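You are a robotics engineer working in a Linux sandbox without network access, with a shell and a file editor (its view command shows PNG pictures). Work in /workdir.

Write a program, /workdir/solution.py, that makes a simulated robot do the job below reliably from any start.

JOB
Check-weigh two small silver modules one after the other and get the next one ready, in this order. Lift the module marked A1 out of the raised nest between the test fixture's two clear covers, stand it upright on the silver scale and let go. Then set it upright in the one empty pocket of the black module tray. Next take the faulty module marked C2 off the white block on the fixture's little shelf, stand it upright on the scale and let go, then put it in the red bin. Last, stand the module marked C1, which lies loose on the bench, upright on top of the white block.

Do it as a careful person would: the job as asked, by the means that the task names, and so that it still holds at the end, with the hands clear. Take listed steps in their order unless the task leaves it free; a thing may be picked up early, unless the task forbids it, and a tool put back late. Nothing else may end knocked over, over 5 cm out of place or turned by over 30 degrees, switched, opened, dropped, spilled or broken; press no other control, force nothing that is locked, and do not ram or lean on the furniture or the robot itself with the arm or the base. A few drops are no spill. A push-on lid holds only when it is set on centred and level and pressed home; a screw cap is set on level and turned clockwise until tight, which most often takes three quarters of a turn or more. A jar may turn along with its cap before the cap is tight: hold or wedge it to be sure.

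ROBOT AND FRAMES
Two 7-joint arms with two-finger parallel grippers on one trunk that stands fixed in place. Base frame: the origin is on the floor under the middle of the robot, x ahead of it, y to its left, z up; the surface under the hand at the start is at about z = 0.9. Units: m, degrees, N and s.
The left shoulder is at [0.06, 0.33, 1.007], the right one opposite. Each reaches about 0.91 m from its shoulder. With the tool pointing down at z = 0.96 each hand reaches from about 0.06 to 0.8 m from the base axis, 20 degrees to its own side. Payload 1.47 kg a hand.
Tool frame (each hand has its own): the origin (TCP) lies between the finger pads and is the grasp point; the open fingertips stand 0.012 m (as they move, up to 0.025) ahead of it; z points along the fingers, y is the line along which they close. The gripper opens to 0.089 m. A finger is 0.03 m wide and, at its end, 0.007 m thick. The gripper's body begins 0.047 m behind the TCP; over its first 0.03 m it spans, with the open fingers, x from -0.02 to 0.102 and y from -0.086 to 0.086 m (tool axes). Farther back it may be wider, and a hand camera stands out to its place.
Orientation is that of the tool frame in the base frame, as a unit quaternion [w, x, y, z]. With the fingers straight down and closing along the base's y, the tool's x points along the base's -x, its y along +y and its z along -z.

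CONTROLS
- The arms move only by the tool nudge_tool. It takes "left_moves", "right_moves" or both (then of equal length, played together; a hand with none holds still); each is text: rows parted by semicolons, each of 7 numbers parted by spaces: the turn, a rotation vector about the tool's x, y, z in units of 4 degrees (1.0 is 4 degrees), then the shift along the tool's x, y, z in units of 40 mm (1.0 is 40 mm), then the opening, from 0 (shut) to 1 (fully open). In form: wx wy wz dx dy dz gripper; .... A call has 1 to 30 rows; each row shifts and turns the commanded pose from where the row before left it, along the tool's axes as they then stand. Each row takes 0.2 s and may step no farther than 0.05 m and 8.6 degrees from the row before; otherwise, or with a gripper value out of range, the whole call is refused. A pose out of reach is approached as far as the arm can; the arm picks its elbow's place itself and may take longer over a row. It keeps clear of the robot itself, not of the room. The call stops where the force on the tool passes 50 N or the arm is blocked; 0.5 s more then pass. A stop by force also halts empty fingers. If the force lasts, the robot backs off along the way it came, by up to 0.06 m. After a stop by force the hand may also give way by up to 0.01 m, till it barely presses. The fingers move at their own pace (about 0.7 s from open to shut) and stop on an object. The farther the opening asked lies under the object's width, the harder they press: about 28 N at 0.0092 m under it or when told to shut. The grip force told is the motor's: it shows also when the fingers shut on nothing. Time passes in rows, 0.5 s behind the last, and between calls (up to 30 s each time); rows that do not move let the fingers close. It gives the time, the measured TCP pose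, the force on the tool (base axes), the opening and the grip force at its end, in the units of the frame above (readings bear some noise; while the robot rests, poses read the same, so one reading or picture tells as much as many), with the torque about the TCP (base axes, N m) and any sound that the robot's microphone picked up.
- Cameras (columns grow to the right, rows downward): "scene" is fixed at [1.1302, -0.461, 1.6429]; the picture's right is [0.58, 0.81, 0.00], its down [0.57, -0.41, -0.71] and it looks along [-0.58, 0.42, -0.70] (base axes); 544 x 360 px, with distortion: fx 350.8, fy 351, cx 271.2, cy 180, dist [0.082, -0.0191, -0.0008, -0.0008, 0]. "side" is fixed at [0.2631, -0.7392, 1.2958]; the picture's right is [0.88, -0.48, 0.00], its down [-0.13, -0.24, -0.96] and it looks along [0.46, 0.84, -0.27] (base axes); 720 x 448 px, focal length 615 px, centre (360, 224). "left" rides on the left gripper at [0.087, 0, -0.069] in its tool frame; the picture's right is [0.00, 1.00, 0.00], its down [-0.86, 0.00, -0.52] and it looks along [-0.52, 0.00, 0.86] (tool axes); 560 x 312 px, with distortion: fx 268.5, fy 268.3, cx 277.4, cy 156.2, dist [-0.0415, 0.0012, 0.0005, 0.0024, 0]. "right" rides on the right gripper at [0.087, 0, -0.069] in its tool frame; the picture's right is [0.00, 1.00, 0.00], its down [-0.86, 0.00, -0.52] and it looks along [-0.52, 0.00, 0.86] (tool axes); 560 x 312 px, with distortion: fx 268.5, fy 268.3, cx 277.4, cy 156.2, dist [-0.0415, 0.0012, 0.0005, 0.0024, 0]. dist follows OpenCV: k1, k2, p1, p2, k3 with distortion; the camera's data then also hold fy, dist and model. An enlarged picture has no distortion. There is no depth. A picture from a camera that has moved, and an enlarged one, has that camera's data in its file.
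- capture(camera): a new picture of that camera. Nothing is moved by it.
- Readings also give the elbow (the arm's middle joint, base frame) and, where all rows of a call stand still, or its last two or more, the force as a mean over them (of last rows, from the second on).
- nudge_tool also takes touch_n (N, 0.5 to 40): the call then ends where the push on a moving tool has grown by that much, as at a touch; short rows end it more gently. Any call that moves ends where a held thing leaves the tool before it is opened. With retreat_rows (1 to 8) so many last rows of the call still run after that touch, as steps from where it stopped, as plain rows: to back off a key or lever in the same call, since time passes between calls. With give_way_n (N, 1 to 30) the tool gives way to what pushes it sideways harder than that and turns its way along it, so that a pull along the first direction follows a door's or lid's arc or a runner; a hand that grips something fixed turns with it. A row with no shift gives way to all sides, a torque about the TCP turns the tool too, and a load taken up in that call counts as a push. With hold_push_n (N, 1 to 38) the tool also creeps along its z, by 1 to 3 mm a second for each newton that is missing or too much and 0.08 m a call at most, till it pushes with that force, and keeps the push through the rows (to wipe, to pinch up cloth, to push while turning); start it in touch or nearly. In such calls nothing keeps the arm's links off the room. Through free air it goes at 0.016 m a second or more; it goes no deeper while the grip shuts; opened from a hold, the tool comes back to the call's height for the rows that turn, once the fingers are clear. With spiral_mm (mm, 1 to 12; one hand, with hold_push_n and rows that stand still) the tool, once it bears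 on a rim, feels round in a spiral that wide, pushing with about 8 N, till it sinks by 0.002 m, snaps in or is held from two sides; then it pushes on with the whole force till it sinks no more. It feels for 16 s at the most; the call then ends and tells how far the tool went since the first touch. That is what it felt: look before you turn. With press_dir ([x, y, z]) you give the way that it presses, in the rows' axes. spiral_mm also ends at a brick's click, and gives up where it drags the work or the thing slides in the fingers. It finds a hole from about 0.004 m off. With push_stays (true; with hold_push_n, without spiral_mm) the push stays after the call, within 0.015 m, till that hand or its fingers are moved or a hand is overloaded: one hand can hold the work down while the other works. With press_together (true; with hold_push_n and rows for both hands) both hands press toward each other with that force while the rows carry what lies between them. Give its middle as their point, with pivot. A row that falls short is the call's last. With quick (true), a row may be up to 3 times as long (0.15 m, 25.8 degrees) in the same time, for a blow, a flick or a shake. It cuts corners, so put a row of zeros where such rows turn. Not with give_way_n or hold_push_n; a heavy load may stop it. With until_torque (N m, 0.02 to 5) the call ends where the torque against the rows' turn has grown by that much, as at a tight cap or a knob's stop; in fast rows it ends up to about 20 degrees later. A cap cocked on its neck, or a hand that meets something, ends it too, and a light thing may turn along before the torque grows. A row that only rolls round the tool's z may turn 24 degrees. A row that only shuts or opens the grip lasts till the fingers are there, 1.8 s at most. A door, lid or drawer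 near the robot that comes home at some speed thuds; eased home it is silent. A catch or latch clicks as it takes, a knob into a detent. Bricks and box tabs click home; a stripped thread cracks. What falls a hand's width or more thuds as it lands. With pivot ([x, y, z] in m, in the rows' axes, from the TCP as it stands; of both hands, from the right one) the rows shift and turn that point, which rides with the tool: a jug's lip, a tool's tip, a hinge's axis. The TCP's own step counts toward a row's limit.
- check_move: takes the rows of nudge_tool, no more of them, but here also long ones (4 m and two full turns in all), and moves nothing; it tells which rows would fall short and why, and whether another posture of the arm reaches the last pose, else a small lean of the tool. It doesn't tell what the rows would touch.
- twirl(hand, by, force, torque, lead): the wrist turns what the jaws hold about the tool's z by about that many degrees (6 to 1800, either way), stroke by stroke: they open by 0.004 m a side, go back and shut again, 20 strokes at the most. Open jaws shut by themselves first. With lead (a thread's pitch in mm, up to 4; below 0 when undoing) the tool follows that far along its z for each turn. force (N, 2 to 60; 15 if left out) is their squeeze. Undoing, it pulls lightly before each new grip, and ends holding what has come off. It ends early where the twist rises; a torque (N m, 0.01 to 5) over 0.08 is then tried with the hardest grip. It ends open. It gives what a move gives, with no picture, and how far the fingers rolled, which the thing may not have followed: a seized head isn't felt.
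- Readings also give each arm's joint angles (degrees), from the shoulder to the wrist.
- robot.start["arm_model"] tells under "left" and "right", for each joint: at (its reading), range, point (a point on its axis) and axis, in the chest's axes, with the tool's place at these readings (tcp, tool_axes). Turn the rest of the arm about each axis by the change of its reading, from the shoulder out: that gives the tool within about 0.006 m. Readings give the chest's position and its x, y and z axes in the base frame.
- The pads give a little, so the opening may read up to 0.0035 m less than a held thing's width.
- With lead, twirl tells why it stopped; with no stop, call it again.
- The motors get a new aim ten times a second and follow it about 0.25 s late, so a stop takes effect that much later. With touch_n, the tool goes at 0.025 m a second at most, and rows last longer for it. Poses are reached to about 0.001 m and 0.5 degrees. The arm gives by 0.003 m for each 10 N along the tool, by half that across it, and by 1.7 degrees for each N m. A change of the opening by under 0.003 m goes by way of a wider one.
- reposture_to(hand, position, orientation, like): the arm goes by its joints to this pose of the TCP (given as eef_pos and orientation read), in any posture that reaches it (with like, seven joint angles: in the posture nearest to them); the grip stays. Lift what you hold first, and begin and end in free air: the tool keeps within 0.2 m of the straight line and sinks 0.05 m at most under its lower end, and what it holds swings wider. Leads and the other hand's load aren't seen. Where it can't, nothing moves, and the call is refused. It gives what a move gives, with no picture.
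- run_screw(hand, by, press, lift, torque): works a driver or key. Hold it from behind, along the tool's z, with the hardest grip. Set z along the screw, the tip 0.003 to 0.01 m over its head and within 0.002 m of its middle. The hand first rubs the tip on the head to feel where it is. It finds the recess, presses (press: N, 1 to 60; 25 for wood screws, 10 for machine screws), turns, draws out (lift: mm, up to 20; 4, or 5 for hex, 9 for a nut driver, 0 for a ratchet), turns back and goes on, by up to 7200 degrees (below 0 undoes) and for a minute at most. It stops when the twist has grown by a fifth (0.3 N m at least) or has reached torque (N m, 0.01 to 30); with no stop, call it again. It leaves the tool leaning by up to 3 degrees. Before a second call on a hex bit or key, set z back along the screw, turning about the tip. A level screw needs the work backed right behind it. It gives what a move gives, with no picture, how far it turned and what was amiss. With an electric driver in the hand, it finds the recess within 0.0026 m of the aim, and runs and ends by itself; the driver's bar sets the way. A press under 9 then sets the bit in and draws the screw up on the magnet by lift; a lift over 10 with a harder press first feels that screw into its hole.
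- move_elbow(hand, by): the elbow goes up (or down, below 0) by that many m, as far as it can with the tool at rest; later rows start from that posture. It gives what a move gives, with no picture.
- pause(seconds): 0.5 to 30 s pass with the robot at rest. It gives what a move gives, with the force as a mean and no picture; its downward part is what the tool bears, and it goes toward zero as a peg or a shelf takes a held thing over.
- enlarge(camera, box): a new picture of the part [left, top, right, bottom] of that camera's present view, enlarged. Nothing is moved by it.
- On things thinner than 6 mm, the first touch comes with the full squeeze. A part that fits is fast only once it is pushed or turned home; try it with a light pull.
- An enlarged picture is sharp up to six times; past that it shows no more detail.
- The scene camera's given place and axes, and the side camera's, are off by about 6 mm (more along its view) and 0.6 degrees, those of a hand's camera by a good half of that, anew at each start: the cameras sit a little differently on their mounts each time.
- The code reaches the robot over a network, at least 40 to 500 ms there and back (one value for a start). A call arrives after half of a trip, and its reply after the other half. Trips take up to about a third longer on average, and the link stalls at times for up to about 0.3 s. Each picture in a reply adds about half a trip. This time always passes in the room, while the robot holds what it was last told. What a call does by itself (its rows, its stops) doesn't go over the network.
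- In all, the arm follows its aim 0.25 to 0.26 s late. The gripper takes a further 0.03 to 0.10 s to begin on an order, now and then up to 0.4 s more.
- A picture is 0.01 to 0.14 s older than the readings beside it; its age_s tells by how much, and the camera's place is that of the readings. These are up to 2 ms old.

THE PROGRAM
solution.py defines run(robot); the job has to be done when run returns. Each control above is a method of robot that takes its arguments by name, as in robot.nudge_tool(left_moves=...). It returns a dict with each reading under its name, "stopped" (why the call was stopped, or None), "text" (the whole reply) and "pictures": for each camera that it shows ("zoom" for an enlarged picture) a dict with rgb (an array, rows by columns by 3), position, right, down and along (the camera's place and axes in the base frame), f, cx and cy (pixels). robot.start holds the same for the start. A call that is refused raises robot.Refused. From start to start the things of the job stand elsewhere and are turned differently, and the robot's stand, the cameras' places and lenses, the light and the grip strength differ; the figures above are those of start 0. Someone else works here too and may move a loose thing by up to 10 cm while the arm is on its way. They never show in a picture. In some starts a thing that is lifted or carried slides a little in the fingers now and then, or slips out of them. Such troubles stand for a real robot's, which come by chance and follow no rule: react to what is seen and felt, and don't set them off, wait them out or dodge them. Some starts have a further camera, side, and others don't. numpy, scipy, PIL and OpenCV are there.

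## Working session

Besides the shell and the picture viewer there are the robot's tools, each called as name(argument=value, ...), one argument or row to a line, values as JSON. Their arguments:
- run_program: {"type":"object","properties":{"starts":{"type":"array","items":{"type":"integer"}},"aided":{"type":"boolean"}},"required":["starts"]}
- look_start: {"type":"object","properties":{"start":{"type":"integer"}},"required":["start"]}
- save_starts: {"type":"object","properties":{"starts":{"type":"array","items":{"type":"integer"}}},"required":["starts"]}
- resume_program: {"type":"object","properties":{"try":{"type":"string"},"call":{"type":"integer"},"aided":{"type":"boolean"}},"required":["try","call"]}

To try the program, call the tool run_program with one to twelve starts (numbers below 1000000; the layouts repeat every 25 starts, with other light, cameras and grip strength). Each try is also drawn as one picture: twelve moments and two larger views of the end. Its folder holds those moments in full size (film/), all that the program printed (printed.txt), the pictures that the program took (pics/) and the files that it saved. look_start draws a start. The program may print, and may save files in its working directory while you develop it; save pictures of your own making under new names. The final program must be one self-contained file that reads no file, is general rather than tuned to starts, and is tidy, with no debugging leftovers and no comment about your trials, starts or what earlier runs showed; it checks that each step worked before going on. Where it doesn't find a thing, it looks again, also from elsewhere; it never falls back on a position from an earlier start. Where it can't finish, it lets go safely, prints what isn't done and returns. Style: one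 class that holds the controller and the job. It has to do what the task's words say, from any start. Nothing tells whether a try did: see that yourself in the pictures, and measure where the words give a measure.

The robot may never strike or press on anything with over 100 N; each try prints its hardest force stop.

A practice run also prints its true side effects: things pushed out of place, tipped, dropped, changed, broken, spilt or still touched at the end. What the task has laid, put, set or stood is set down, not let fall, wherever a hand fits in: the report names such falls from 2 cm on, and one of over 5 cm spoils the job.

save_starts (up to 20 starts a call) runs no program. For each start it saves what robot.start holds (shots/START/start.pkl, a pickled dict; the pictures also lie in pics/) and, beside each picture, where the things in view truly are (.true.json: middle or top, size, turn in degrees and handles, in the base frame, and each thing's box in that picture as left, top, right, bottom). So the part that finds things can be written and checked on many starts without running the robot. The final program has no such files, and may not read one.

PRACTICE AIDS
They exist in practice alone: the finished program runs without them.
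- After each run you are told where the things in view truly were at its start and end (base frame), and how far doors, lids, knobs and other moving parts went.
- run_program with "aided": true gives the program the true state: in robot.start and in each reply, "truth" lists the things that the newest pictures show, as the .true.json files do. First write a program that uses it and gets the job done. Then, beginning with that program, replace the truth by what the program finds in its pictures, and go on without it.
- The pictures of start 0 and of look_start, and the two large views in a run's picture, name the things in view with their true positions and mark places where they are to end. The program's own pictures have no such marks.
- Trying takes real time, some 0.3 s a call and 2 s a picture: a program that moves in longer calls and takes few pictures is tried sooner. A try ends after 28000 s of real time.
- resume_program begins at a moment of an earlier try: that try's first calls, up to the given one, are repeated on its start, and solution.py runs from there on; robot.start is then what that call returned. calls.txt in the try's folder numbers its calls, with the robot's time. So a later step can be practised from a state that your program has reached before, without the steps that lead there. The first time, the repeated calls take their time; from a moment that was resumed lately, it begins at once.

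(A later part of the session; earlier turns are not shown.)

```bash
cd /workdir && wc -l src/*.py && cat mk.sh && cat src/c_job.py
```

```text
  415 src/a_vision.py
  220 src/b_world.py
  610 src/c_job.py
   73 src/d_log.py
   29 src/e_drop.py
   27 src/f_slip.py
   23 src/g_lay.py
 1397 total
#!/bin/bash
cd /workdir
if [ "$1" = final ]; then cat src/a_vision.py src/b_world.py src/c_job.py > solution.py
else cat src/a_vision.py src/b_world.py src/c_job.py src/d_log.py $1 > solution.py; fi
python -m py_compile solution.py
# ---------------------------------------------------------------- the job

STEPS = [("A1", "scale"), ("A1", "tray"), ("C2", "scale"), ("C2", "bin"), ("C1", "block")]
LIKELY, SURE, SURE_UPRIGHT = 0.2, 0.21, 0.28
APPROACH_GAP, RELEASE_GAP = 0.014, 0.008
CROWDING_COST, HOPELESS = 40 / MM, 1200


class CheckWeighing:
    """Looks, plans and moves; one hand works at a time while the other is parked."""

    def __init__(self, robot):
        self.robot = robot
        self.reply = robot.start
        self.opening = dict.fromkeys(SIDES, FULL_OPENING)
        self.correction = dict.fromkeys(SIDES, np.eye(4))
        self.posture = {}
        self.working = None
        self.holding = False
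        self.things = {}
        self.modules = {}
        self.pocket = None
        self.first_survey = []
        self.overview = []
        self.blocked = []
        self.unseen = None

    def run(self):
        done = 0
        try:
            self.set_up()
            for name, place in STEPS:
                self.deliver(name, place)
                done += 1
            for name, place in dict(STEPS[:-1]).items():
                self.deliver(name, place)
            print("Done: A1 and C2 are weighed, A1 is in the tray, C2 in the bin and C1 on the block.")
        except Exception as trouble:
            left = ", ".join(f"{name} to the {place}" for name, place in STEPS[done:])
            print(f"Not done: {left or 'the last check'}. Stopped because {trouble}.")
        with suppress(self.robot.Refused):
            self.withdraw()

    def set_up(self):
        """Turn the cameras toward the work, survey the bench and find everything."""
        for hand, side in SIDES.items():
            quarter = 90 * side * np.sign(self.reply[f"{hand}_joint angles"][6])
            self.move(hand, [pose((0.36, 0.36 * side, 1.22), tool_rotation(quarter, 0)), self.parked(hand)])
            self.posture[hand] = list(self.reply[f"{hand}_joint angles"])
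        pictures = self.survey()
        for hand in SIDES:
            self.calibrate(hand, [p for p, (owner, _) in zip(pictures, LOOKOUTS) if owner == hand])
        self.first_survey = [self.corrected(hand, p) for p, (hand, _) in zip(pictures, LOOKOUTS)]
        self.overview = self.wide_views(self.first_survey)
        for name in ("fixture", "scale", "tray", "bin"):
            self.things[name] = self.search_bench(name, self.overview)
        self.find("fixture")
        self.things["block"] = self.things["fixture"] @ pose(BLOCK_TOP)
        self.modules = {"A1": self.things["fixture"] @ pose(NEST), "C2": self.things["block"]}
        self.locate("C1")
        self.find_empty_pocket()

    def deliver(self, name, place):
        """Move the module until it is seen resting at its place."""
        for tries in range(12):
            self.find(place)
            self.locate(name)
            if self.rests_at(name, place):
                print(f"{name} rests at the {place}.")
                return
            self.transfer(name, place, self.plan(name, place, tries))
        raise RuntimeError(f"{name} did not come to rest at the {place}")

    def withdraw(self):
        """Set down what is held and park."""
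        if self.holding:
            tool = self.tool(self.working)
            self.move(self.working, [shifted(tool, (BENCH - tool[2, 3]) * Z)], step=0.004, touch=3)
            self.let_go(self.working, self.reply[f"{self.working}_opening"] + APPROACH_GAP)
        self.use(None)

    # ------------------------------------------------------------ what is where

    def heights(self, without=()):
        solids = [(frame, THINGS[name].solids) for name, frame in self.things.items()]
        for module in [*self.tray_modules(), *(m for name, m in self.modules.items() if name not in without)]:
            yaw = heading(module) if abs(module[2, 0]) < 0.7 else 0
            frame = pose(module[:3, 3], turn(Z, yaw))
            points = placed(np.linalg.inv(frame) @ module, HULL) / MM
            low, high = points.min(0), points.max(0)
            solids.append((frame, [(low[0], high[0], low[1], high[1], high[2])]))
        if self.pocket is not None:
            x, y, z = self.pocket / MM
            solids[list(self.things).index("tray")] = (
                self.things["tray"], THINGS["tray"].solids + [(x - 20, x + 20, y - 13, y + 13, z)])
        return relief(solids)

    def tray_modules(self):
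        if "tray" not in self.things:
            return []
        return [self.things["tray"] @ pose(p) for p in POCKETS if not np.array_equal(p, self.pocket)]

    def apart_from_others(self, name, points, axes=2):
        """Which points lie clear of the other modules."""
        others = middle_of(np.array(self.tray_modules() + [m for key, m in self.modules.items() if key != name]))
        return np.linalg.norm((points[..., None, :] - others)[..., :axes], axis=-1).min(-1) > 0.022

    def site(self, place):
        return self.things[place] @ pose(SITES[place].middle or self.pocket)

    def rests_at(self, name, place):
        local = np.linalg.inv(self.site(place)) @ self.modules[name]
        inside = np.all(np.abs(middle_of(local)[:2]) < SITES[place].slack)
        if place == "bin":
            return inside and middle_of(local)[2] < 0.03
        return inside and lean(local) < 8 and abs(local[2, 3]) < 0.005

    # ------------------------------------------------------------ cameras

    def read_picture(self, hand, data):
        axes = Rotation.from_matrix(np.column_stack([data["right"], data["down"], data["along"]])).as_matrix()
        lens = np.array([data["f"], data.get("fy", data["f"]), data["cx"], data["cy"]])
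        return self.corrected(hand, Picture(data["rgb"], pose(data["position"], axes), lens,
                                            data.get("dist", np.zeros(5)), self.tool(hand),
                                            self.reply[f"{hand}_opening"]))

    def corrected(self, hand, picture):
        return picture._replace(camera=picture.tool @ self.correction[hand] @ np.linalg.inv(picture.tool)
                                @ picture.camera)

    def capture(self, hand):
        return self.read_picture(hand, self.robot.capture(camera=hand)["pictures"][hand])

    def enlarge(self, hand, picture, point):
        """An enlarged picture of the part of the present view round point."""
        size = np.array(picture.rgb.shape[1::-1])
        half = size / 2 * min(1, 0.2 * picture.lens[0] / np.linalg.norm(point - picture.camera[:3, 3]) / size[1])
        middle = np.clip(project(picture, point), half, size - half)
        box = [int(value) for value in (*(middle - half), *(middle + half))]
        return self.read_picture(hand, self.robot.enlarge(camera=hand, box=box)["pictures"]["zoom"])

    def calibrate(self, hand, pictures):
        """Correct the camera's given place by where it sees its own fingers."""
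        results = []
        for picture in pictures:
            model, steps = finger_shape(picture.opening), around(0.01, 0.002)
            seen = view(picture, placed(picture.tool, [model.centre])[0], 0.075, hide_fingers=False)
            found = fit(model, [seen], shifted(picture.tool, grid(steps, steps, steps)), 0.0016, SLIDING)
            results.append((found.score, np.linalg.inv(found.pose) @ picture.tool))
        score, correction = max(results, key=lambda result: result[0])
        if score > 0.3:
            self.correction[hand] = correction

    def look(self, point, distance, offset=(0, 0, 0), hand=None):
        """Bring a camera over point and take a picture; returns the hand and the picture."""
        heights = widened(self.heights(), 0.015)
        if self.holding:
            hand = self.working
        options = []
        for side in [hand] if hand else SIDES:
            for yaw, tilt in grid([0, -25, 25], [31, 22, 37, 43, 49, 55]):
                rotation = tool_rotation(yaw, tilt)
                tool = pose(point + np.array(offset) - rotation @ (distance * CAMERA_AXIS + CAMERA_PLACE), rotation)
                rise = max(0, 0.03 - clearance(heights, tool, hand_points(FULL_OPENING)))
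                tool = shifted(tool, rise * Z)
                if rise < 0.1 and in_reach(side, tool):
                    crossing = max(0, -SIDES[side] * tool[1, 3])
                    cost = abs(tilt - 31) + abs(yaw) + 200 * rise + 60 * crossing + 6 * (side != self.working)
                    options.append((cost, side, tool))
        if not options:
            raise RuntimeError("a place that had to be looked at is out of reach")
        _, hand, tool = min(options, key=lambda option: option[0])
        self.travel(hand, tool, FULL_OPENING)
        return hand, self.capture(hand)

    def survey(self, offset=(0, 0, 0)):
        return [self.look(np.append(spot, BENCH), 0.43, offset, hand)[1] for hand, spot in LOOKOUTS]

    def survey_again(self):
        """Pictures from exactly the places of the first survey."""
        pictures = []
        for (hand, _), first in zip(LOOKOUTS, self.first_survey):
            self.travel(hand, first.tool, FULL_OPENING)
            self.settle(hand, first.tool)
            pictures.append(self.capture(hand))
        return pictures

    @staticmethod
    def wide_views(pictures):
        return [view(p, np.append(p.camera[:2, 3] + (0.04, 0), BENCH + 0.02), 0.38) for p in pictures]

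    # ------------------------------------------------------------ finding things

    @staticmethod
    def search_bench(name, views):
        yaws = np.arange(-90, 90, 12) if name == "bin" else around(28, 4 if name == "fixture" else 7)
        positions = grid(np.arange(0.25, 1.05, 0.016), np.arange(-0.55, 0.7, 0.016), [BENCH])
        seeds = pose(positions[:, None], turn(Z, yaws)).reshape(-1, 4, 4)
        return fit(THINGS[name].model, views, seeds, 0.012, LEVEL, 24).pose

    def find(self, name):
        """Update a thing's pose from close by, looking from other places if need be; returns the picture."""
        thing = THINGS[name]
        reach = 0.03 if name == "block" else 0.12
        tolerance = thing.model.radius / 12
        for attempt, offset in enumerate([(-0.03, 0, 0), (-0.04, -0.07, 0), (-0.03, 0.07, 0), (-0.03, 0, 0)]):
            if attempt > 1 and name != "block" and not self.holding:
                self.things[name] = self.search_bench(name, self.wide_views(self.survey(offset)))
            centre = placed(self.things[name], [thing.model.centre])[0]
            _, picture = self.look(centre, thing.distance, offset)
            seen = view(picture, centre, reach + 2 * thing.model.radius)
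            seeds = scattered(self.things[name], reach, tolerance, around(30, 6))
            found = fit(thing.model, [seen], seeds, tolerance, LEVEL, 24)
            if found.score > thing.sure:
                self.things[name] = found.pose
                return picture
        raise RuntimeError(f"the {name} was not found")

    def find_empty_pocket(self):
        """The one pocket that looks even, where the others show a label and a connector."""
        for _ in range(3):
            picture = self.find("tray")
            middles = placed(self.things["tray"], POCKETS + 0.015 * Z)
            spreads = [plan_image(picture, middle, 0.017, MM)[0][..., 0].std() for middle in middles]
            lowest, second = np.sort(spreads)[:2]
            if lowest < 0.7 * second:
                self.pocket = POCKETS[np.argmin(spreads)]
                return
        raise RuntimeError("the tray's empty pocket was not found")

    def locate(self, name):
        for spot in self.likely_spots(name):
            found = self.inspect(name, spot)
            if found is not None:
                self.modules[name] = found
                return
        raise RuntimeError(f"{name} was not found")

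    def likely_spots(self, name):
        """Where the module may be: near its last place, where the bench has changed, or anywhere."""
        if name in self.modules:
            last = middle_of(self.modules.pop(name))
            _, picture = self.look(last, 0.26)
            found = self.upright_fit(name, [view(picture, last, 0.16)], last + disc(0.12, 0.004), 0.003)
            if found.score > LIKELY:
                yield middle_of(found.pose)
            pictures = self.survey_again()
            yield from self.changed_spots(name, pictures, last)
            yield self.on_surface(picture, last)
        else:
            pictures = self.first_survey
        yield from self.upright_spots(name, pictures)
        yield from self.upright_spots(name, self.survey((-0.05, 0.06, 0)))

    def changed_spots(self, name, pictures, last):
        """Where the bench differs from the first survey, marked and near changes first."""
        ranked = []
        for before, after in zip(self.first_survey, pictures):
            for strength, point in changes(before, after):
                spot = self.on_surface(after, point)
                if self.apart_from_others(name, spot, 3):
                    ranked.append((np.linalg.norm((spot - last)[:2]) - 0.15 * strength, spot))
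        spots = []
        for _, spot in sorted(ranked, key=lambda entry: entry[0]):
            if all(np.linalg.norm(spot - other) > 0.025 for other in spots):
                spots.append(spot)
        return spots[:8]

    def upright_spots(self, name, pictures):
        views = self.wide_views(pictures)
        points = grid(np.arange(0.3, 0.85, 0.006), np.arange(-0.5, 0.55, 0.006), [BENCH])
        points = points[height_at(widened(self.heights(), 0.01), points) < BENCH + 0.02]
        points = points[np.argsort(scores(bare_shape(16, 20), views, pose(points), 0.002))[:len(points) // 10]]
        for _ in range(3):
            spot = middle_of(self.upright_fit(name, views, points, 0.004).pose)
            yield spot
            points = points[np.linalg.norm((points - spot)[:, :2], axis=1) > 0.04]

    def on_surface(self, picture, point):
        """Where the line of sight through point comes down to a module's height."""
        eye = picture.camera[:3, 3]
        ray = eye + np.outer(np.linspace(0.5, 1.4, 300), point - eye)
        return ray[np.argmax(ray[:, 2] < height_at(self.heights(), ray) + 0.014)]

    def upright_fit(self, name, views, points, tolerance):
        points = np.column_stack([points[:, :2], height_at(self.heights(self.modules), points)])
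        points = points[self.apart_from_others(name, points)]
        if not len(points):
            return Fit(None, 0)
        seeds = pose(points[:, None], turn(Z, np.arange(0, 360, 15))).reshape(-1, 4, 4)
< truncated lines 305-346 >
...------------------------- planning a transfer

    def free_spots(self, name):
        """The nearest other patches of bare bench with room for a regrasp."""
        side, here = self.things["fixture"][1, 3], self.modules[name][:3, 3]
        points = grid(np.arange(0.44, 0.61, 0.02), np.arange(side - 0.14, side + 0.6, 0.02), [BENCH])
        points = points[height_at(widened(self.heights([name]), 0.06), points) < BENCH + MM]
        bare = scores(bare_shape(50, 0), self.overview, pose(points), 0.002)
        spots = [here]
        for point in points[np.argsort(np.linalg.norm(points - here, axis=1) - 2 * bare)]:
            if len(spots) < 5 and all(np.linalg.norm(point - spot) > 0.06 for spot in spots):
                spots.append(point)
        return spots[1:]

    def options(self, name, goals, penalties, tips):
        """Ways to bring the module to one of the goals, as (cost, hand, axis, rotation, goal), best first."""
        module, out = self.modules[name], []
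        for axis, rotation in grip_rotations(module):
            grip = pose(MIDDLE - 0.018 * module[:3, :3].T @ rotation[:, 2], module[:3, :3].T @ rotation)
            first = tool_angles(rotation)
            for tip in tips:
                ends = goals @ pose(rotation=turn(np.eye(3)[axis], tip))
                ends[:, 2, 3] += goals[:, 2, 3] - placed(ends, HULL)[..., 2].min(1)
                level = (np.abs(ends[:, 2, axis]) < 0.1) & ((ends @ grip)[:, 2, 2] < -0.49)
                if not level.any():
                    continue
                ends = ends[level]
                last = tool_angles((ends @ grip)[:, :3, :3])
                costs = (penalties[level] + 1.5 * abs(tip) + 15 * (axis != 1)
                         + 0.25 * (abs(first[1] - 12) + np.abs(last[:, 1] - 12))
                         + 0.1 * (abs(first[0]) + np.abs(last[:, 0])))
                for hand, side in SIDES.items():
                    tools = np.stack(np.broadcast_arrays(module @ grip, ends @ grip))
                    possible = (in_reach(hand, tools) & in_reach(hand, shifted(tools, 0.045 * Z))).all(0)
                    possible &= (last[:, 1] > -31) & (np.maximum(abs(first[0]), np.abs(last[:, 0])) < 160)
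                    effort = costs + 30 * np.maximum(-side * tools[..., 1, 3], 0).sum(0) + 3 * (hand != self.working)
                    out += [(effort[i], hand, axis, rotation, ends[i]) for i in np.flatnonzero(possible)]
        return sorted(out, key=lambda option: option[0])

    def plans(self, name, goals, penalties, tips, final):
        """Options with their best grips, as (cost, plan)."""
        heights, module = widened(self.heights([name]), MAP_CELL), self.modules[name]
        at_source, plans = {}, []
        for cost, hand, axis, rotation, goal in self.options(name, goals, penalties, tips):
            if len(plans) > 20 and cost + 40 > min(entry[0] for entry in plans):
                break
            key, width = rotation.tobytes(), GRIPS[axis][:2]
            if key not in at_source:
                grips, held = pad_places(module, axis, rotation)
                costs = 80 * (1 - held) + CROWDING_COST * crowding(heights, module @ grips, width[1] + APPROACH_GAP)
                for tool in self.blocked:
                    if turn_between(tool, rotation) < 12:
                        costs += 300 * (apart(tool, module @ grips) < 0.01)
                at_source[key] = grips[costs < HOPELESS], costs[costs < HOPELESS]
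            grips, costs = at_source[key]
            if len(grips):
                costs = costs + CROWDING_COST * crowding(heights, goal @ grips, width[1] + RELEASE_GAP)
                plans.append((cost + costs.min(), Plan(hand, grips[costs.argmin()], width, goal, final)))
        return plans

    def plan(self, name, place, tries):
        """Straight to the place if that can be done; else to the bare bench, more upright than before.

        The more tries were made, the less a move counts that leaves the module lying as it does.
        """
        goals = self.site(place) @ pose(rotation=turn(Z, SITES[place].turns))
        plans = self.plans(name, goals, np.zeros(len(goals)), [0], True)
        if all(cost > 170 for cost, _ in plans):
            asides = [(pose(spot, turn(Z, yaw) @ rest), 90 * steps + 5 * rank)
                      for rank, spot in enumerate(self.free_spots(name))
                      for steps, rest in RESTS for yaw in (-45, 0, 45, 90, 135, 180, 225, 270)]
            if asides:
                goals, penalties = map(np.array, zip(*asides))
                unchanged = goals[:, 2, :3] @ self.modules[name][2, :3] > 0.8
                awkward = (lean(goals) > 45) & ~rightable(self.heights([name]), goals)
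                penalties += 80 * awkward + 50 * tries * unchanged
                plans += self.plans(name, goals, penalties, [0, -10, 10, -20, 20], False)
        for cost, plan in sorted(plans, key=lambda entry: entry[0])[:20]:
            if cost < 2 * HOPELESS and self.can_follow(plan.hand, [self.modules[name] @ plan.grip, plan.goal @ plan.grip]):
                return plan
        raise RuntimeError(f"{name} lies where it cannot be gripped")

    def can_follow(self, hand, tools):
        self.use(hand)
        path = [self.tool(hand)]
        for tool in tools:
            over, fractions = shifted(tool, 0.04 * Z), np.linspace(0, 1, 9)[1:]
            start = path[-1]
            path += [*pose(start[:3, 3] + np.outer(fractions, over[:3, 3] - start[:3, 3]),
                           swing(start, over, fractions)), tool, over]
        rows = rows_along(path[0], path[1:], self.opening[hand])
        return "fall short" not in self.robot.check_move(**{f"{hand}_moves": rows})["text"]

    # ------------------------------------------------------------ handling a module

    def transfer(self, name, place, plan):
        """One try at moving the module; what came of it is for the next look to tell."""
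        if not self.pick(name, plan):
            return
        source, on_site = self.modules.pop(name), np.linalg.inv(self.site(place)) @ plan.goal
        for attempt in range(4):
            back = attempt == 3
            goal = source if back else self.site(place) @ on_site if plan.final else plan.goal
            if not self.carry(plan, goal):
                if not self.holding:
                    break
                if back:
                    raise RuntimeError(f"the arm could not carry {name} to the {place}")
                continue
            picture = self.capture(plan.hand)
            plan = plan._replace(grip=self.grip_seen(picture, plan.grip))
            if back or not plan.final or attempt > 0 or self.still_there(place, picture):
                if self.set_down(plan, goal, insist=back) or not self.holds(plan):
                    break
            if plan.final:
                self.find(place)
        self.modules[name] = self.tool(plan.hand) @ np.linalg.inv(plan.grip)
        self.let_go(plan.hand, plan.width[1] + RELEASE_GAP)

    def pick(self, name, plan):
        """Come down round the module, checking on the way that it is still there, and grip it."""
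        hand, aim = plan.hand, self.modules[name] @ plan.grip
        if not self.travel(hand, shifted(aim, 0.04 * Z), plan.width[1] + APPROACH_GAP):
            self.blocked.append(aim)
            return False
        if not self.follow(name, hand, 0.008):
            return False
        self.settle(hand, shifted(self.modules[name] @ plan.grip, 0.03 * Z))
        aim = self.modules[name] @ plan.grip
        self.move(hand, [aim], step=0.004, touch=4)
        if apart(self.tool(hand), aim) > 0.005:
            self.blocked.append(aim)
        elif self.follow(name, hand, 0.004):
            self.settle(hand, self.modules[name] @ plan.grip, touch=4)
            self.set_opening(hand, 0)
            self.holding, self.unseen = self.holds(plan), None
        if not self.holding:
            print(f"{name} was not where the hand came down; looking again.")
            self.let_go(hand, plan.width[1] + APPROACH_GAP)
        return self.holding

    def follow(self, name, hand, reach):
        """Refine the module's pose from the hand's present view; False if it may be gone.

        A module that was missed in the same place before, and then found there again, is only hidden.
        """
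        module = self.modules[name]
        seen = view(self.capture(hand), middle_of(module), 0.05)
        found = fit(MODULE, [seen], scattered(module, reach, 0.002, around(8, 8)), 0.0015, LEVEL, 6)
        if found.score > 0.15:
            self.modules[name] = found.pose
            return True
        hidden = self.unseen is not None and apart(self.unseen, module) < 0.004
        self.unseen = module
        return hidden

    def holds(self, plan):
        return plan.width[0] - 0.006 < self.reply[f"{plan.hand}_opening"] < plan.width[1] + 0.004

    def carry(self, plan, goal):
        """Lift the module and take it over goal by a low way; False if it did not get there."""
        load = placed(np.linalg.inv(plan.grip), HULL)
        points = np.concatenate([hand_points(plan.width[0]), load])
        for _ in range(2):
            path = route(plan.hand, self.heights(), self.tool(plan.hand), goal @ plan.grip, points, 0.006, 0.012,
                         lambda tools: BENCH + 0.033 - (tools[:, 2, :3] @ load.T).min(1))
            arrived = self.move(plan.hand, [*path[:-1:2], path[-1]], step=0.025)
            if "left the tool" in (self.reply["stopped"] or "") or not self.holds(plan):
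                print("The module slipped out of the fingers.")
                self.holding = False
            if arrived or not self.holding:
                return self.holding
        return False

    def grip_seen(self, picture, grip):
        """The grip as the picture shows it, in case the module has slid between the pads."""
        expected = picture.tool @ np.linalg.inv(grip)
        middle, (across, closing, along) = middle_of(expected), picture.tool[:3, :3].T
        seen, steps = view(picture, middle, 0.05), around(0.009, 0.003)
        rotations = turn(closing, around(21, 7)) @ expected[:3, :3]
        middles = middle + grid(steps, steps) @ np.array([across, along])
        seeds = pose(middles[:, None] - rotations @ MIDDLE, rotations).reshape(-1, 4, 4)
        freedom = np.array([[*across, 0, 0, 0], [*along, 0, 0, 0], [*closing / 3, 0, 0, 0], [0, 0, 0, *closing]])
        slid = fit(MODULE, [seen], seeds, 0.002, freedom)
        kept = fit(MODULE, [seen], expected[None], 0.0005, LEVEL)
        best = slid if slid.score > kept.score + 0.04 and turn_between(slid.pose, expected) < 25 else kept
        return np.linalg.inv(best.pose) @ picture.tool if best.score > 0.15 else grip

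    def still_there(self, place, picture):
        model, frame = THINGS[place].model, self.things[place]
        seen = view(picture, placed(frame, [model.centre])[0], 0.13)
        return fit(model, [seen], scattered(frame, 0.003, 0.003, [0]), 0.002, LEVEL).score > 0.07

    def set_down(self, plan, goal, insist):
        """Lower the module until it touches; False if that happens at the wrong height."""
        hand, aim = plan.hand, goal @ plan.grip
        start = self.tool(hand)
        above = shifted(aim, (start[2, 3] - aim[2, 3]) * Z)
        self.settle(hand, above)
        if self.move(hand, [shifted(aim, 0.008 * Z)], step=0.005, touch=3):
            self.settle(hand, shifted(aim, 0.006 * Z), touch=3)
            self.move(hand, [shifted(aim, -0.01 * Z)], step=0.001, touch=3)
        if insist or not self.holds(plan):
            return insist
        if self.reply["stopped"] and abs(self.tool(hand)[2, 3] - aim[2, 3]) < 0.007:
            return True
        print("The module did not touch down where it should; lifting it again.")
        self.move(hand, [above], step=0.01)
        return False

    def let_go(self, hand, opening):
        self.set_opening(hand, min(opening, FULL_OPENING))
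        self.holding = False
        self.move(hand, [shifted(self.tool(hand), 0.04 * Z)], step=0.01)

    # ------------------------------------------------------------ moving

    def tool(self, hand):
        w, x, y, z = self.reply[f"{hand}_orientation"]
        return pose(self.reply[f"{hand}_eef_pos"], Rotation.from_quat([x, y, z, w]).as_matrix())

    @staticmethod
    def parked(hand):
        return pose((0.36, 0.42 * SIDES[hand], 1.22), tool_rotation(0, 25))

    def move(self, hand, poses, step=0.04, touch=None):
        """Move through the poses; False where a stop or the arm's reach cuts that short."""
        guard = {"touch_n": touch} if touch else {}
        while len(poses):
            steps = in_steps(self.tool(hand), poses, step, 8)
            leg, poses = steps[:30], steps[30:]
            rows = rows_along(self.tool(hand), leg, self.opening[hand])
            self.reply = self.robot.nudge_tool(**{f"{hand}_moves": rows}, **guard)
            if self.reply["stopped"] or apart(self.tool(hand), leg[-1]) > 0.008:
                return False
        return True

    def settle(self, hand, goal, touch=None):
        """Take out the few millimetres that a long move leaves."""
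        for _ in range(3):
            tool = self.tool(hand)
            if apart(tool, goal) < 0.001 and turn_between(tool, goal) < 1:
                return
            if not self.move(hand, [goal], step=0.005, touch=touch):
                return

    def set_opening(self, hand, opening):
        self.opening[hand] = opening
        self.move(hand, [self.tool(hand)] * 2)

    def travel(self, hand, goal, opening):
        """Go to goal well clear of everything, the other hand parked; False if the hand does not get there."""
        self.use(hand)
        if not self.holding:
            self.opening[hand] = opening
        for _ in range(3):
            start = self.tool(hand)
            if apart(start, goal) < 0.01 and turn_between(start, goal) < 3:
                return True
            path = route(hand, self.heights(), start, goal, hand_points(FULL_OPENING), 0.015, 0.04,
                         lambda tools: tools[:, 2, 3])
            self.move(hand, [*path[:-1:3], path[-1], goal])
        return apart(self.tool(hand), goal) < 0.015

    def use(self, hand):
        """Make this the working hand, after parking the other in its usual posture."""
        other = self.working
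        if other and other != hand:
            self.travel(other, self.parked(other), FULL_OPENING)
            if np.abs(np.subtract(self.reply[f"{other}_joint angles"], self.posture[other])).max() > 60:
                with suppress(self.robot.Refused):
                    self.reply = self.robot.reposture_to(
                        hand=other, position=list(self.reply[f"{other}_eef_pos"]),
                        orientation=list(self.reply[f"{other}_orientation"]), like=self.posture[other])
        self.working = hand


def run(robot):
    CheckWeighing(robot).run()
```

```bash
cd /workdir && sed -n 300,350p src/c_job.py && cat src/b_world.py
```

```text
                continue
            views.append(view(self.enlarge(hand, picture, spot), spot, 0.065))
            if len(views) == 2:
                upright = self.upright_fit(name, views, spot + disc(0.021, 0.003), 0.002)
                if upright.score > SURE_UPRIGHT:
                    loose = fit(MODULE, views, upright.pose[None], 0.001, FREE)
                    return loose.pose if lean(loose.pose) > 6 and loose.score > 1.1 * upright.score else upright.pose
        return self.fallen_fit(name, views, spot) if len(views) > 1 else None

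    def fallen_fit(self, name, views, spot):
        """Place every way of lying by the first view, then try each at every depth in all views."""
        rotations = every_rotation()
        lying = pose(-rotations @ MIDDLE, rotations)
        lying[:, 2, 3] -= placed(lying, HULL)[..., 2].min(1)
        ground = np.minimum(height_at(self.heights(), spot + disc(0.04, 0.004)), BENCH + 0.08)
        low, high = max(BENCH, ground.min() - 0.045), ground.max()
        seeds = []
        for level in np.linspace(low, high, 1 + int((high - low) / 0.03)):
            poses = np.array([shifted(lying, (*spot[:2], level) + offset) for offset in disc(0.027, 0.0045)])
            values = scores(MODULE, views[:1], poses.reshape(-1, 4, 4), 0.003).reshape(len(poses), -1)
            poses = poses[np.argsort(-values, axis=0)[:2], np.arange(len(lying))].reshape(-1, 4, 4)
            rays = middle_of(poses) - views[0].eye
            seeds += [shifted(poses, (other - level) * rays / rays[:, 2:])
                      for other in np.arange(low, high + 0.007, 0.006) if abs(other - level) < 0.035]
        seeds = np.concatenate(seeds)
        ways = np.digitize(lean(seeds), [50, 140])
        found = max((agreed_fit(MODULE, views, fit(MODULE, views, seeds[ways == way], 0.003, FREE, 60).pose)
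                     for way in np.unique(ways)), key=lambda result: result.score)
        if found.score > SURE and self.apart_from_others(name, middle_of(found.pose), 3):
            return found.pose
        return None

    # ------------------------------------------------------------ planning a transfer

    def free_spots(self, name):
        """The nearest other patches of bare bench with room for a regrasp."""
        side, here = self.things["fixture"][1, 3], self.modules[name][:3, 3]
        points = grid(np.arange(0.44, 0.61, 0.02), np.arange(side - 0.14, side + 0.6, 0.02), [BENCH])
        points = points[height_at(widened(self.heights([name]), 0.06), points) < BENCH + MM]
        bare = scores(bare_shape(50, 0), self.overview, pose(points), 0.002)
        spots = [here]
        for point in points[np.argsort(np.linalg.norm(points - here, axis=1) - 2 * bare)]:
            if len(spots) < 5 and all(np.linalg.norm(point - spot) > 0.06 for spot in spots):
                spots.append(point)
        return spots[1:]

    def options(self, name, goals, penalties, tips):
        """Ways to bring the module to one of the goals, as (cost, hand, axis, rotation, goal), best first."""
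        module, out = self.modules[name], []
        for axis, rotation in grip_rotations(module):
            grip = pose(MIDDLE - 0.018 * module[:3, :3].T @ rotation[:, 2], module[:3, :3].T @ rotation)
# ---------------------------------------------------------------- the things of the job

Thing = namedtuple("Thing", "model distance sure solids")
Site = namedtuple("Site", "middle turns slack")
Plan = namedtuple("Plan", "hand grip width goal final")

# Solids are boxes (x0, x1, y0, y1, top); a later one replaces the earlier ones that it covers.
THINGS = {
    "fixture": Thing(fixture_shape(), 0.38, 0.13, [
        (-247, 114, -238, 257, 3), (-175, -140, -220, -185, 20), (-231, -168, 74, 191, 55),
        (-87, -66, -157, 155, 12), (-103, -66, 78, 147, 42), (-103, -66, -149, -81, 42), (-87, -70, -81, 64, 42),
        (-90, 60, -240, -157, 45), (-68, 46, -157, 155, 49), (-68, -32, -34, 38, 3), (-87, -70, -66, 50, 58),
        (-26, 25, -21, 21, 51), (-26, -21, -13, 13, 57), (-20, 20, -13, 13, 46),
        (28, 114, -40, 25, 75), (35, 100, 55, 215, 85), (-5, 100, -112, -60, 100), (-120, 50, 185, 310, 75),
        (-25, 25, -310, -190, 75), (-90, 200, 360, 700, 130), (-35, 40, 270, 360, 700), (-35, 40, -380, -300, 700)]),
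    "scale": Thing(scale_shape(), 0.3, 0.16, [(-110, 110, -85, 85, 18.5)]),
    "tray": Thing(tray_shape(), 0.26, 0.16, [(-62, 62, -113, 113, 11)]),
    "bin": Thing(bin_shape(), 0.33, 0.22, [(-56, 56, -76, 76, 55), (-49, 49, -69, 69, 4)]),
    "block": Thing(block_shape(), 0.24, 0.13, [(-25, 25, -40, 40, 0)]),
}
NEST, BLOCK_TOP = (0, 0, 0.046), (-0.199, 0.1495, 0.073)
POCKETS = grid([-0.03, 0.03], [-0.0825, -0.0275, 0.0275, 0.0825], [0.004])
SITES = {
    "scale": Site((0.012, 0, 0.0185), range(0, 360, 30), (0.045, 0.05)),
    "tray": Site(None, (0, 180), (0.011, 0.012)),
    "bin": Site((0, 0, 0.004), (0, 90, 180, 270), (0.05, 0.07)),
    "block": Site((0, 0, 0), (0, 180), (0.012, 0.024)),
}

MODULE = module_shape()
MIDDLE, SCREW = np.array([0, 0, 0.0125]), np.array([0.0117, 0, 0.0155])
HULL = MM * np.concatenate([
    grid([-19.6, -7, 7, 20], [-12.6, 0, 12.6], [0, 12.5]), grid([-14.6, 0, 13.6], [-12.6, 12.6], [23.1]),
    grid([-11.4, 0, 12.5], [-9.7, 9.7], [27.5]), grid([-20], [-8.4, 8.4], [21.5]), grid([11.7], [-16, 16], [15.5])])
# Per axis that the fingers may close on: the width gripped, the overall width, and the faces to grip.
GRIPS = {1: (0.025, 0.032, MM * grid(range(-18, 19, 3), [0], range(2, 23, 3))),
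         0: (0.039, 0.040, MM * grid([0], range(-11, 12, 2), range(1, 13, 2))),
         2: (0.027, 0.030, MM * grid(range(-11, 12, 2), [-9, -7, 7, 9], [12.5]))}
# Ways to lay a module aside, by the number of further grips that each needs.
RESTS = [(1, np.eye(3)), (2, turn(X, 90)), (2, turn(X, -90)), (3.5, turn(X, 180)), (3.5, turn(Y, -90))]

MAP_CORNER, MAP_CELL, MAP_SIZE = np.array([0.0, -0.9]), 2 * MM, (600, 900)


def relief(solids):
    """A map of heights from pairs of a frame and its boxes."""
    heights = np.full(MAP_SIZE, BENCH, np.float32)
    for frame, boxes in solids:
        layer = np.zeros_like(heights)
        for box in boxes:
            ring = placed(frame, corners(*box) * MM)
            cells = ((ring[:, :2] - MAP_CORNER) / MAP_CELL).round().astype(np.int32)
            cv2.fillConvexPoly(layer, cells[:, ::-1].copy(), float(ring[0, 2]))
        heights = np.maximum(heights, layer)
    return heights


def widened(heights, by):
    size = 2 * round(by / MAP_CELL) + 1
    return cv2.dilate(heights, np.ones((size, size), np.uint8))


def height_at(heights, points):
    row, column = (((points[..., i] - MAP_CORNER[i]) / MAP_CELL + 0.5).astype(np.int32) for i in (0, 1))
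    return heights.take(row * MAP_SIZE[1] + column, mode="clip")


def clearance(heights, frames, points):
    """How far each frame could sink before one of its points touches."""
    points = placed(frames, points)
    return (points[..., 2] - height_at(heights, points)).min(-1)


def middle_of(modules):
    return placed(modules, [MIDDLE])[..., 0, :]


def every_rotation():
    """Rotations about 15 degrees apart."""
    index = np.arange(180) + 0.5
    angles = grid(np.arange(0, 360, 15), index)
    tips = np.degrees(np.arccos(1 - 2 * angles[:, 1] / len(index)))
    return turn(Z, angles[:, 0]) @ turn(Y, tips) @ turn(Z, 137.508 * angles[:, 1])


# ---------------------------------------------------------------- the arms

SIDES = {"left": 1, "right": -1}
FLIP = np.diag([1.0, -1, -1])
FULL_OPENING, CEILING = 0.089, BENCH + 0.25
CAMERA_PLACE, CAMERA_AXIS = np.array([0.087, 0, -0.069]), np.array([-0.515, 0, 0.857])
LOOKOUTS = [("right", (0.46, -0.16)), ("right", (0.72, -0.16)), ("left", (0.68, 0.2)), ("left", (0.42, 0.36))]


def tool_rotation(yaw, tilt):
    """Fingers down, then tilted forward; the camera is on the far side."""
    return turn(Z, yaw) @ turn(Y, -tilt) @ FLIP


def tool_angles(rotations):
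    """Yaw, tilt and roll."""
    return Rotation.from_matrix(rotations @ FLIP).as_euler("ZYX", degrees=True) * (1, -1, 1)


def swing(start, goal, fractions):
    """Tool rotations between two poses that never pass through a half turn of yaw."""
    first, last = tool_angles(start[:3, :3]), tool_angles(goal[:3, :3])
    angles = first + np.multiply.outer(fractions, last - first)
    return Rotation.from_euler("ZYX", angles * (1, -1, 1), degrees=True).as_matrix() @ FLIP


def turn_between(first, second):
    return np.degrees(Rotation.from_matrix(first[:3, :3].T @ second[:3, :3]).magnitude())


def stretch(hand, tools):
    """Distance from the shoulder to the wrist's bend."""
    axis = tools[..., :3, 2]
    wrist = tools[..., :3, 3] - 0.247 * axis - (0.06, 0.33 * SIDES[hand], 1.007)
    along = np.sum(wrist * axis, -1)
    return np.hypot(along, np.linalg.norm(wrist - along[..., None] * axis, axis=-1) - 0.076)


def in_reach(hand, tools):
    return np.abs(stretch(hand, tools) - 0.415) < 0.215


@cache
def hand_points(opening):
    """Points on the fingers as they close, the gripper's body and the wrist, in the tool frame."""
    body = grid(np.linspace(-0.02, 0.102, 7), np.linspace(-0.086, 0.086, 10), [-0.047])
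    rings = [np.column_stack([radius * np.cos(angles), radius * np.sin(angles), np.full(len(angles), depth)])
             for radius, depth in ((0.045, -0.09), (0.05, -0.14), (0.115, -0.195), (0.115, -0.24), (0.115, -0.29))
             for angles in [np.linspace(0, 2 * np.pi, round(radius * 300), endpoint=False)]]
    return np.concatenate([finger_points(opening, finger_tip(0)), body, *rings])


def in_steps(start, poses, step, turn_step):
    """The poses, with as many between them as it takes to keep every step this short."""
    steps = []
    for goal in poses:
        count = max(1, int(np.ceil(max(apart(start, goal) / step, turn_between(start, goal) / turn_step) - 1e-6)))
        fractions = np.arange(1, count + 1)[:, None] / count
        spin = Rotation.from_matrix(start[:3, :3].T @ goal[:3, :3]).as_rotvec()
        steps += [*pose(start[:3, 3] + fractions * (goal - start)[:3, 3],
                        start[:3, :3] @ Rotation.from_rotvec(fractions * spin).as_matrix())]
        start = goal
    return steps


def rows_along(start, poses, opening):
    """The text of a move from start through the poses, one row each."""
    steps = np.linalg.inv([start, *poses[:-1]]) @ poses
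    rows = np.column_stack([Rotation.from_matrix(steps[:, :3, :3]).as_rotvec(degrees=True) / 4,
                            steps[:, :3, 3] / 0.04, np.full(len(steps), opening / FULL_OPENING)])
    return "; ".join(" ".join(f"{value:.5f}" for value in row) for row in rows)


def route(hand, heights, start, goal, points, berth, margin, floor):
    """Tool poses from over start to over goal that keep the points low, but margin above everything.

    Things are given as much of the berth as both ends allow; floor gives the least heights for a row of poses.
    """
    while berth > MAP_CELL and clearance(widened(heights, berth), np.array([start, goal]), points).min() < -0.06:
        berth /= 2
    heights, begin, end = widened(heights, berth), start[:3, 3], goal[:3, 3]
    length = np.linalg.norm((end - begin)[:2])
    fractions = np.linspace(0, 1, 3 + int(max(length / 0.012, turn_between(start, goal) / 3)))
    rotations, best = swing(start, goal, fractions), (np.inf, None)
    for bulge in disc(min(0.12, length / 2), 0.03):
        positions = begin + np.outer(fractions, end - begin) + np.outer(1 - np.abs(2 * fractions - 1), bulge)
        travelled = np.append(0, np.cumsum(np.linalg.norm(np.diff(positions[:, :2], axis=0), axis=1)))
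        path = pose(positions, rotations)
        needed = positions[:, 2] + margin - clearance(heights, path, points)
        gaps = np.maximum(np.abs(travelled - travelled[:, None]) - 0.025, 0)
        levels = np.maximum((needed - 1.2 * gaps).max(1), floor(path))
        path[:, 2, 3] = np.minimum(levels, max(begin[2], end[2], CEILING))
        cost = levels.mean() + levels.max() / 2 + travelled[-1] / 8 + np.mean(~in_reach(hand, path))
        best = min(best, (cost, path), key=lambda entry: entry[0])
    return best[1]


def grip_rotations(module):
    """Tool rotations that close on two opposite faces of the module, each with that axis."""
    for axis in GRIPS:
        for closing in (module[:3, axis], -module[:3, axis]):
            if abs(closing[2]) < 0.65:
                down = (closing * closing[2] - Z) / np.sqrt(1 - closing[2] ** 2)
                for tilt in range(-30, 61, 5):
                    yield axis, np.column_stack([np.cross(closing, down), closing, down]) @ turn(Y, tilt)


def pad_places(module, axis, rotation):
    """Tool poses in the module's frame that keep the pads off the screws, and how much of the face each holds."""
    faces, rotation = GRIPS[axis][2], module[:3, :3].T @ rotation
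    grips = pose(MIDDLE + grid(around(0.018, 1.5 * MM), [0], np.arange(-30, -6) * MM) @ rotation.T, rotation)
    inverse = np.linalg.inv(grips)
    local, screw = placed(inverse, faces), placed(inverse, [SCREW])[:, 0]
    off_pad = np.hypot(np.maximum(np.abs(screw[:, 0]) - 0.015, 0), np.maximum(screw[:, 2] - finger_tip(0), 0))
    on_pad = np.clip((0.015 - np.abs(local[..., 0])) / 0.003, 0, 1) * np.clip((0.0245 - local[..., 2]) / 0.003, 0, 1)
    weights = np.exp(-np.sum((faces - MIDDLE) ** 2, 1) / (2 * 0.011 ** 2))
    held = on_pad @ weights / weights.sum()
    usable = (held > 0.14) & ((off_pad > 0.006) | (axis != 1))
    return grips[usable], held[usable]


def rightable(heights, modules):
    """Whether a hand can come at each lying module from its top, as it must to tip it upright."""
    ahead = 0.1 * X - modules[:, :3, 2]
    yaws = np.degrees(np.arctan2(ahead[:, 1], ahead[:, 0]))
    tools = pose(middle_of(modules) + 0.022 * Z, tool_rotation(yaws, 55)) @ pose(-0.018 * Z)
    reached = np.any([in_reach(hand, tools) for hand in SIDES], axis=0)
    return reached & (np.abs(yaws) < 100) & (clearance(widened(heights, 0.01), tools, hand_points(0.05)) > 0)


def crowding(heights, tools, opening):
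    """By how much the hand comes too near to anything."""
    return np.maximum(0.003 - clearance(heights, tools, hand_points(opening)), 0)
```

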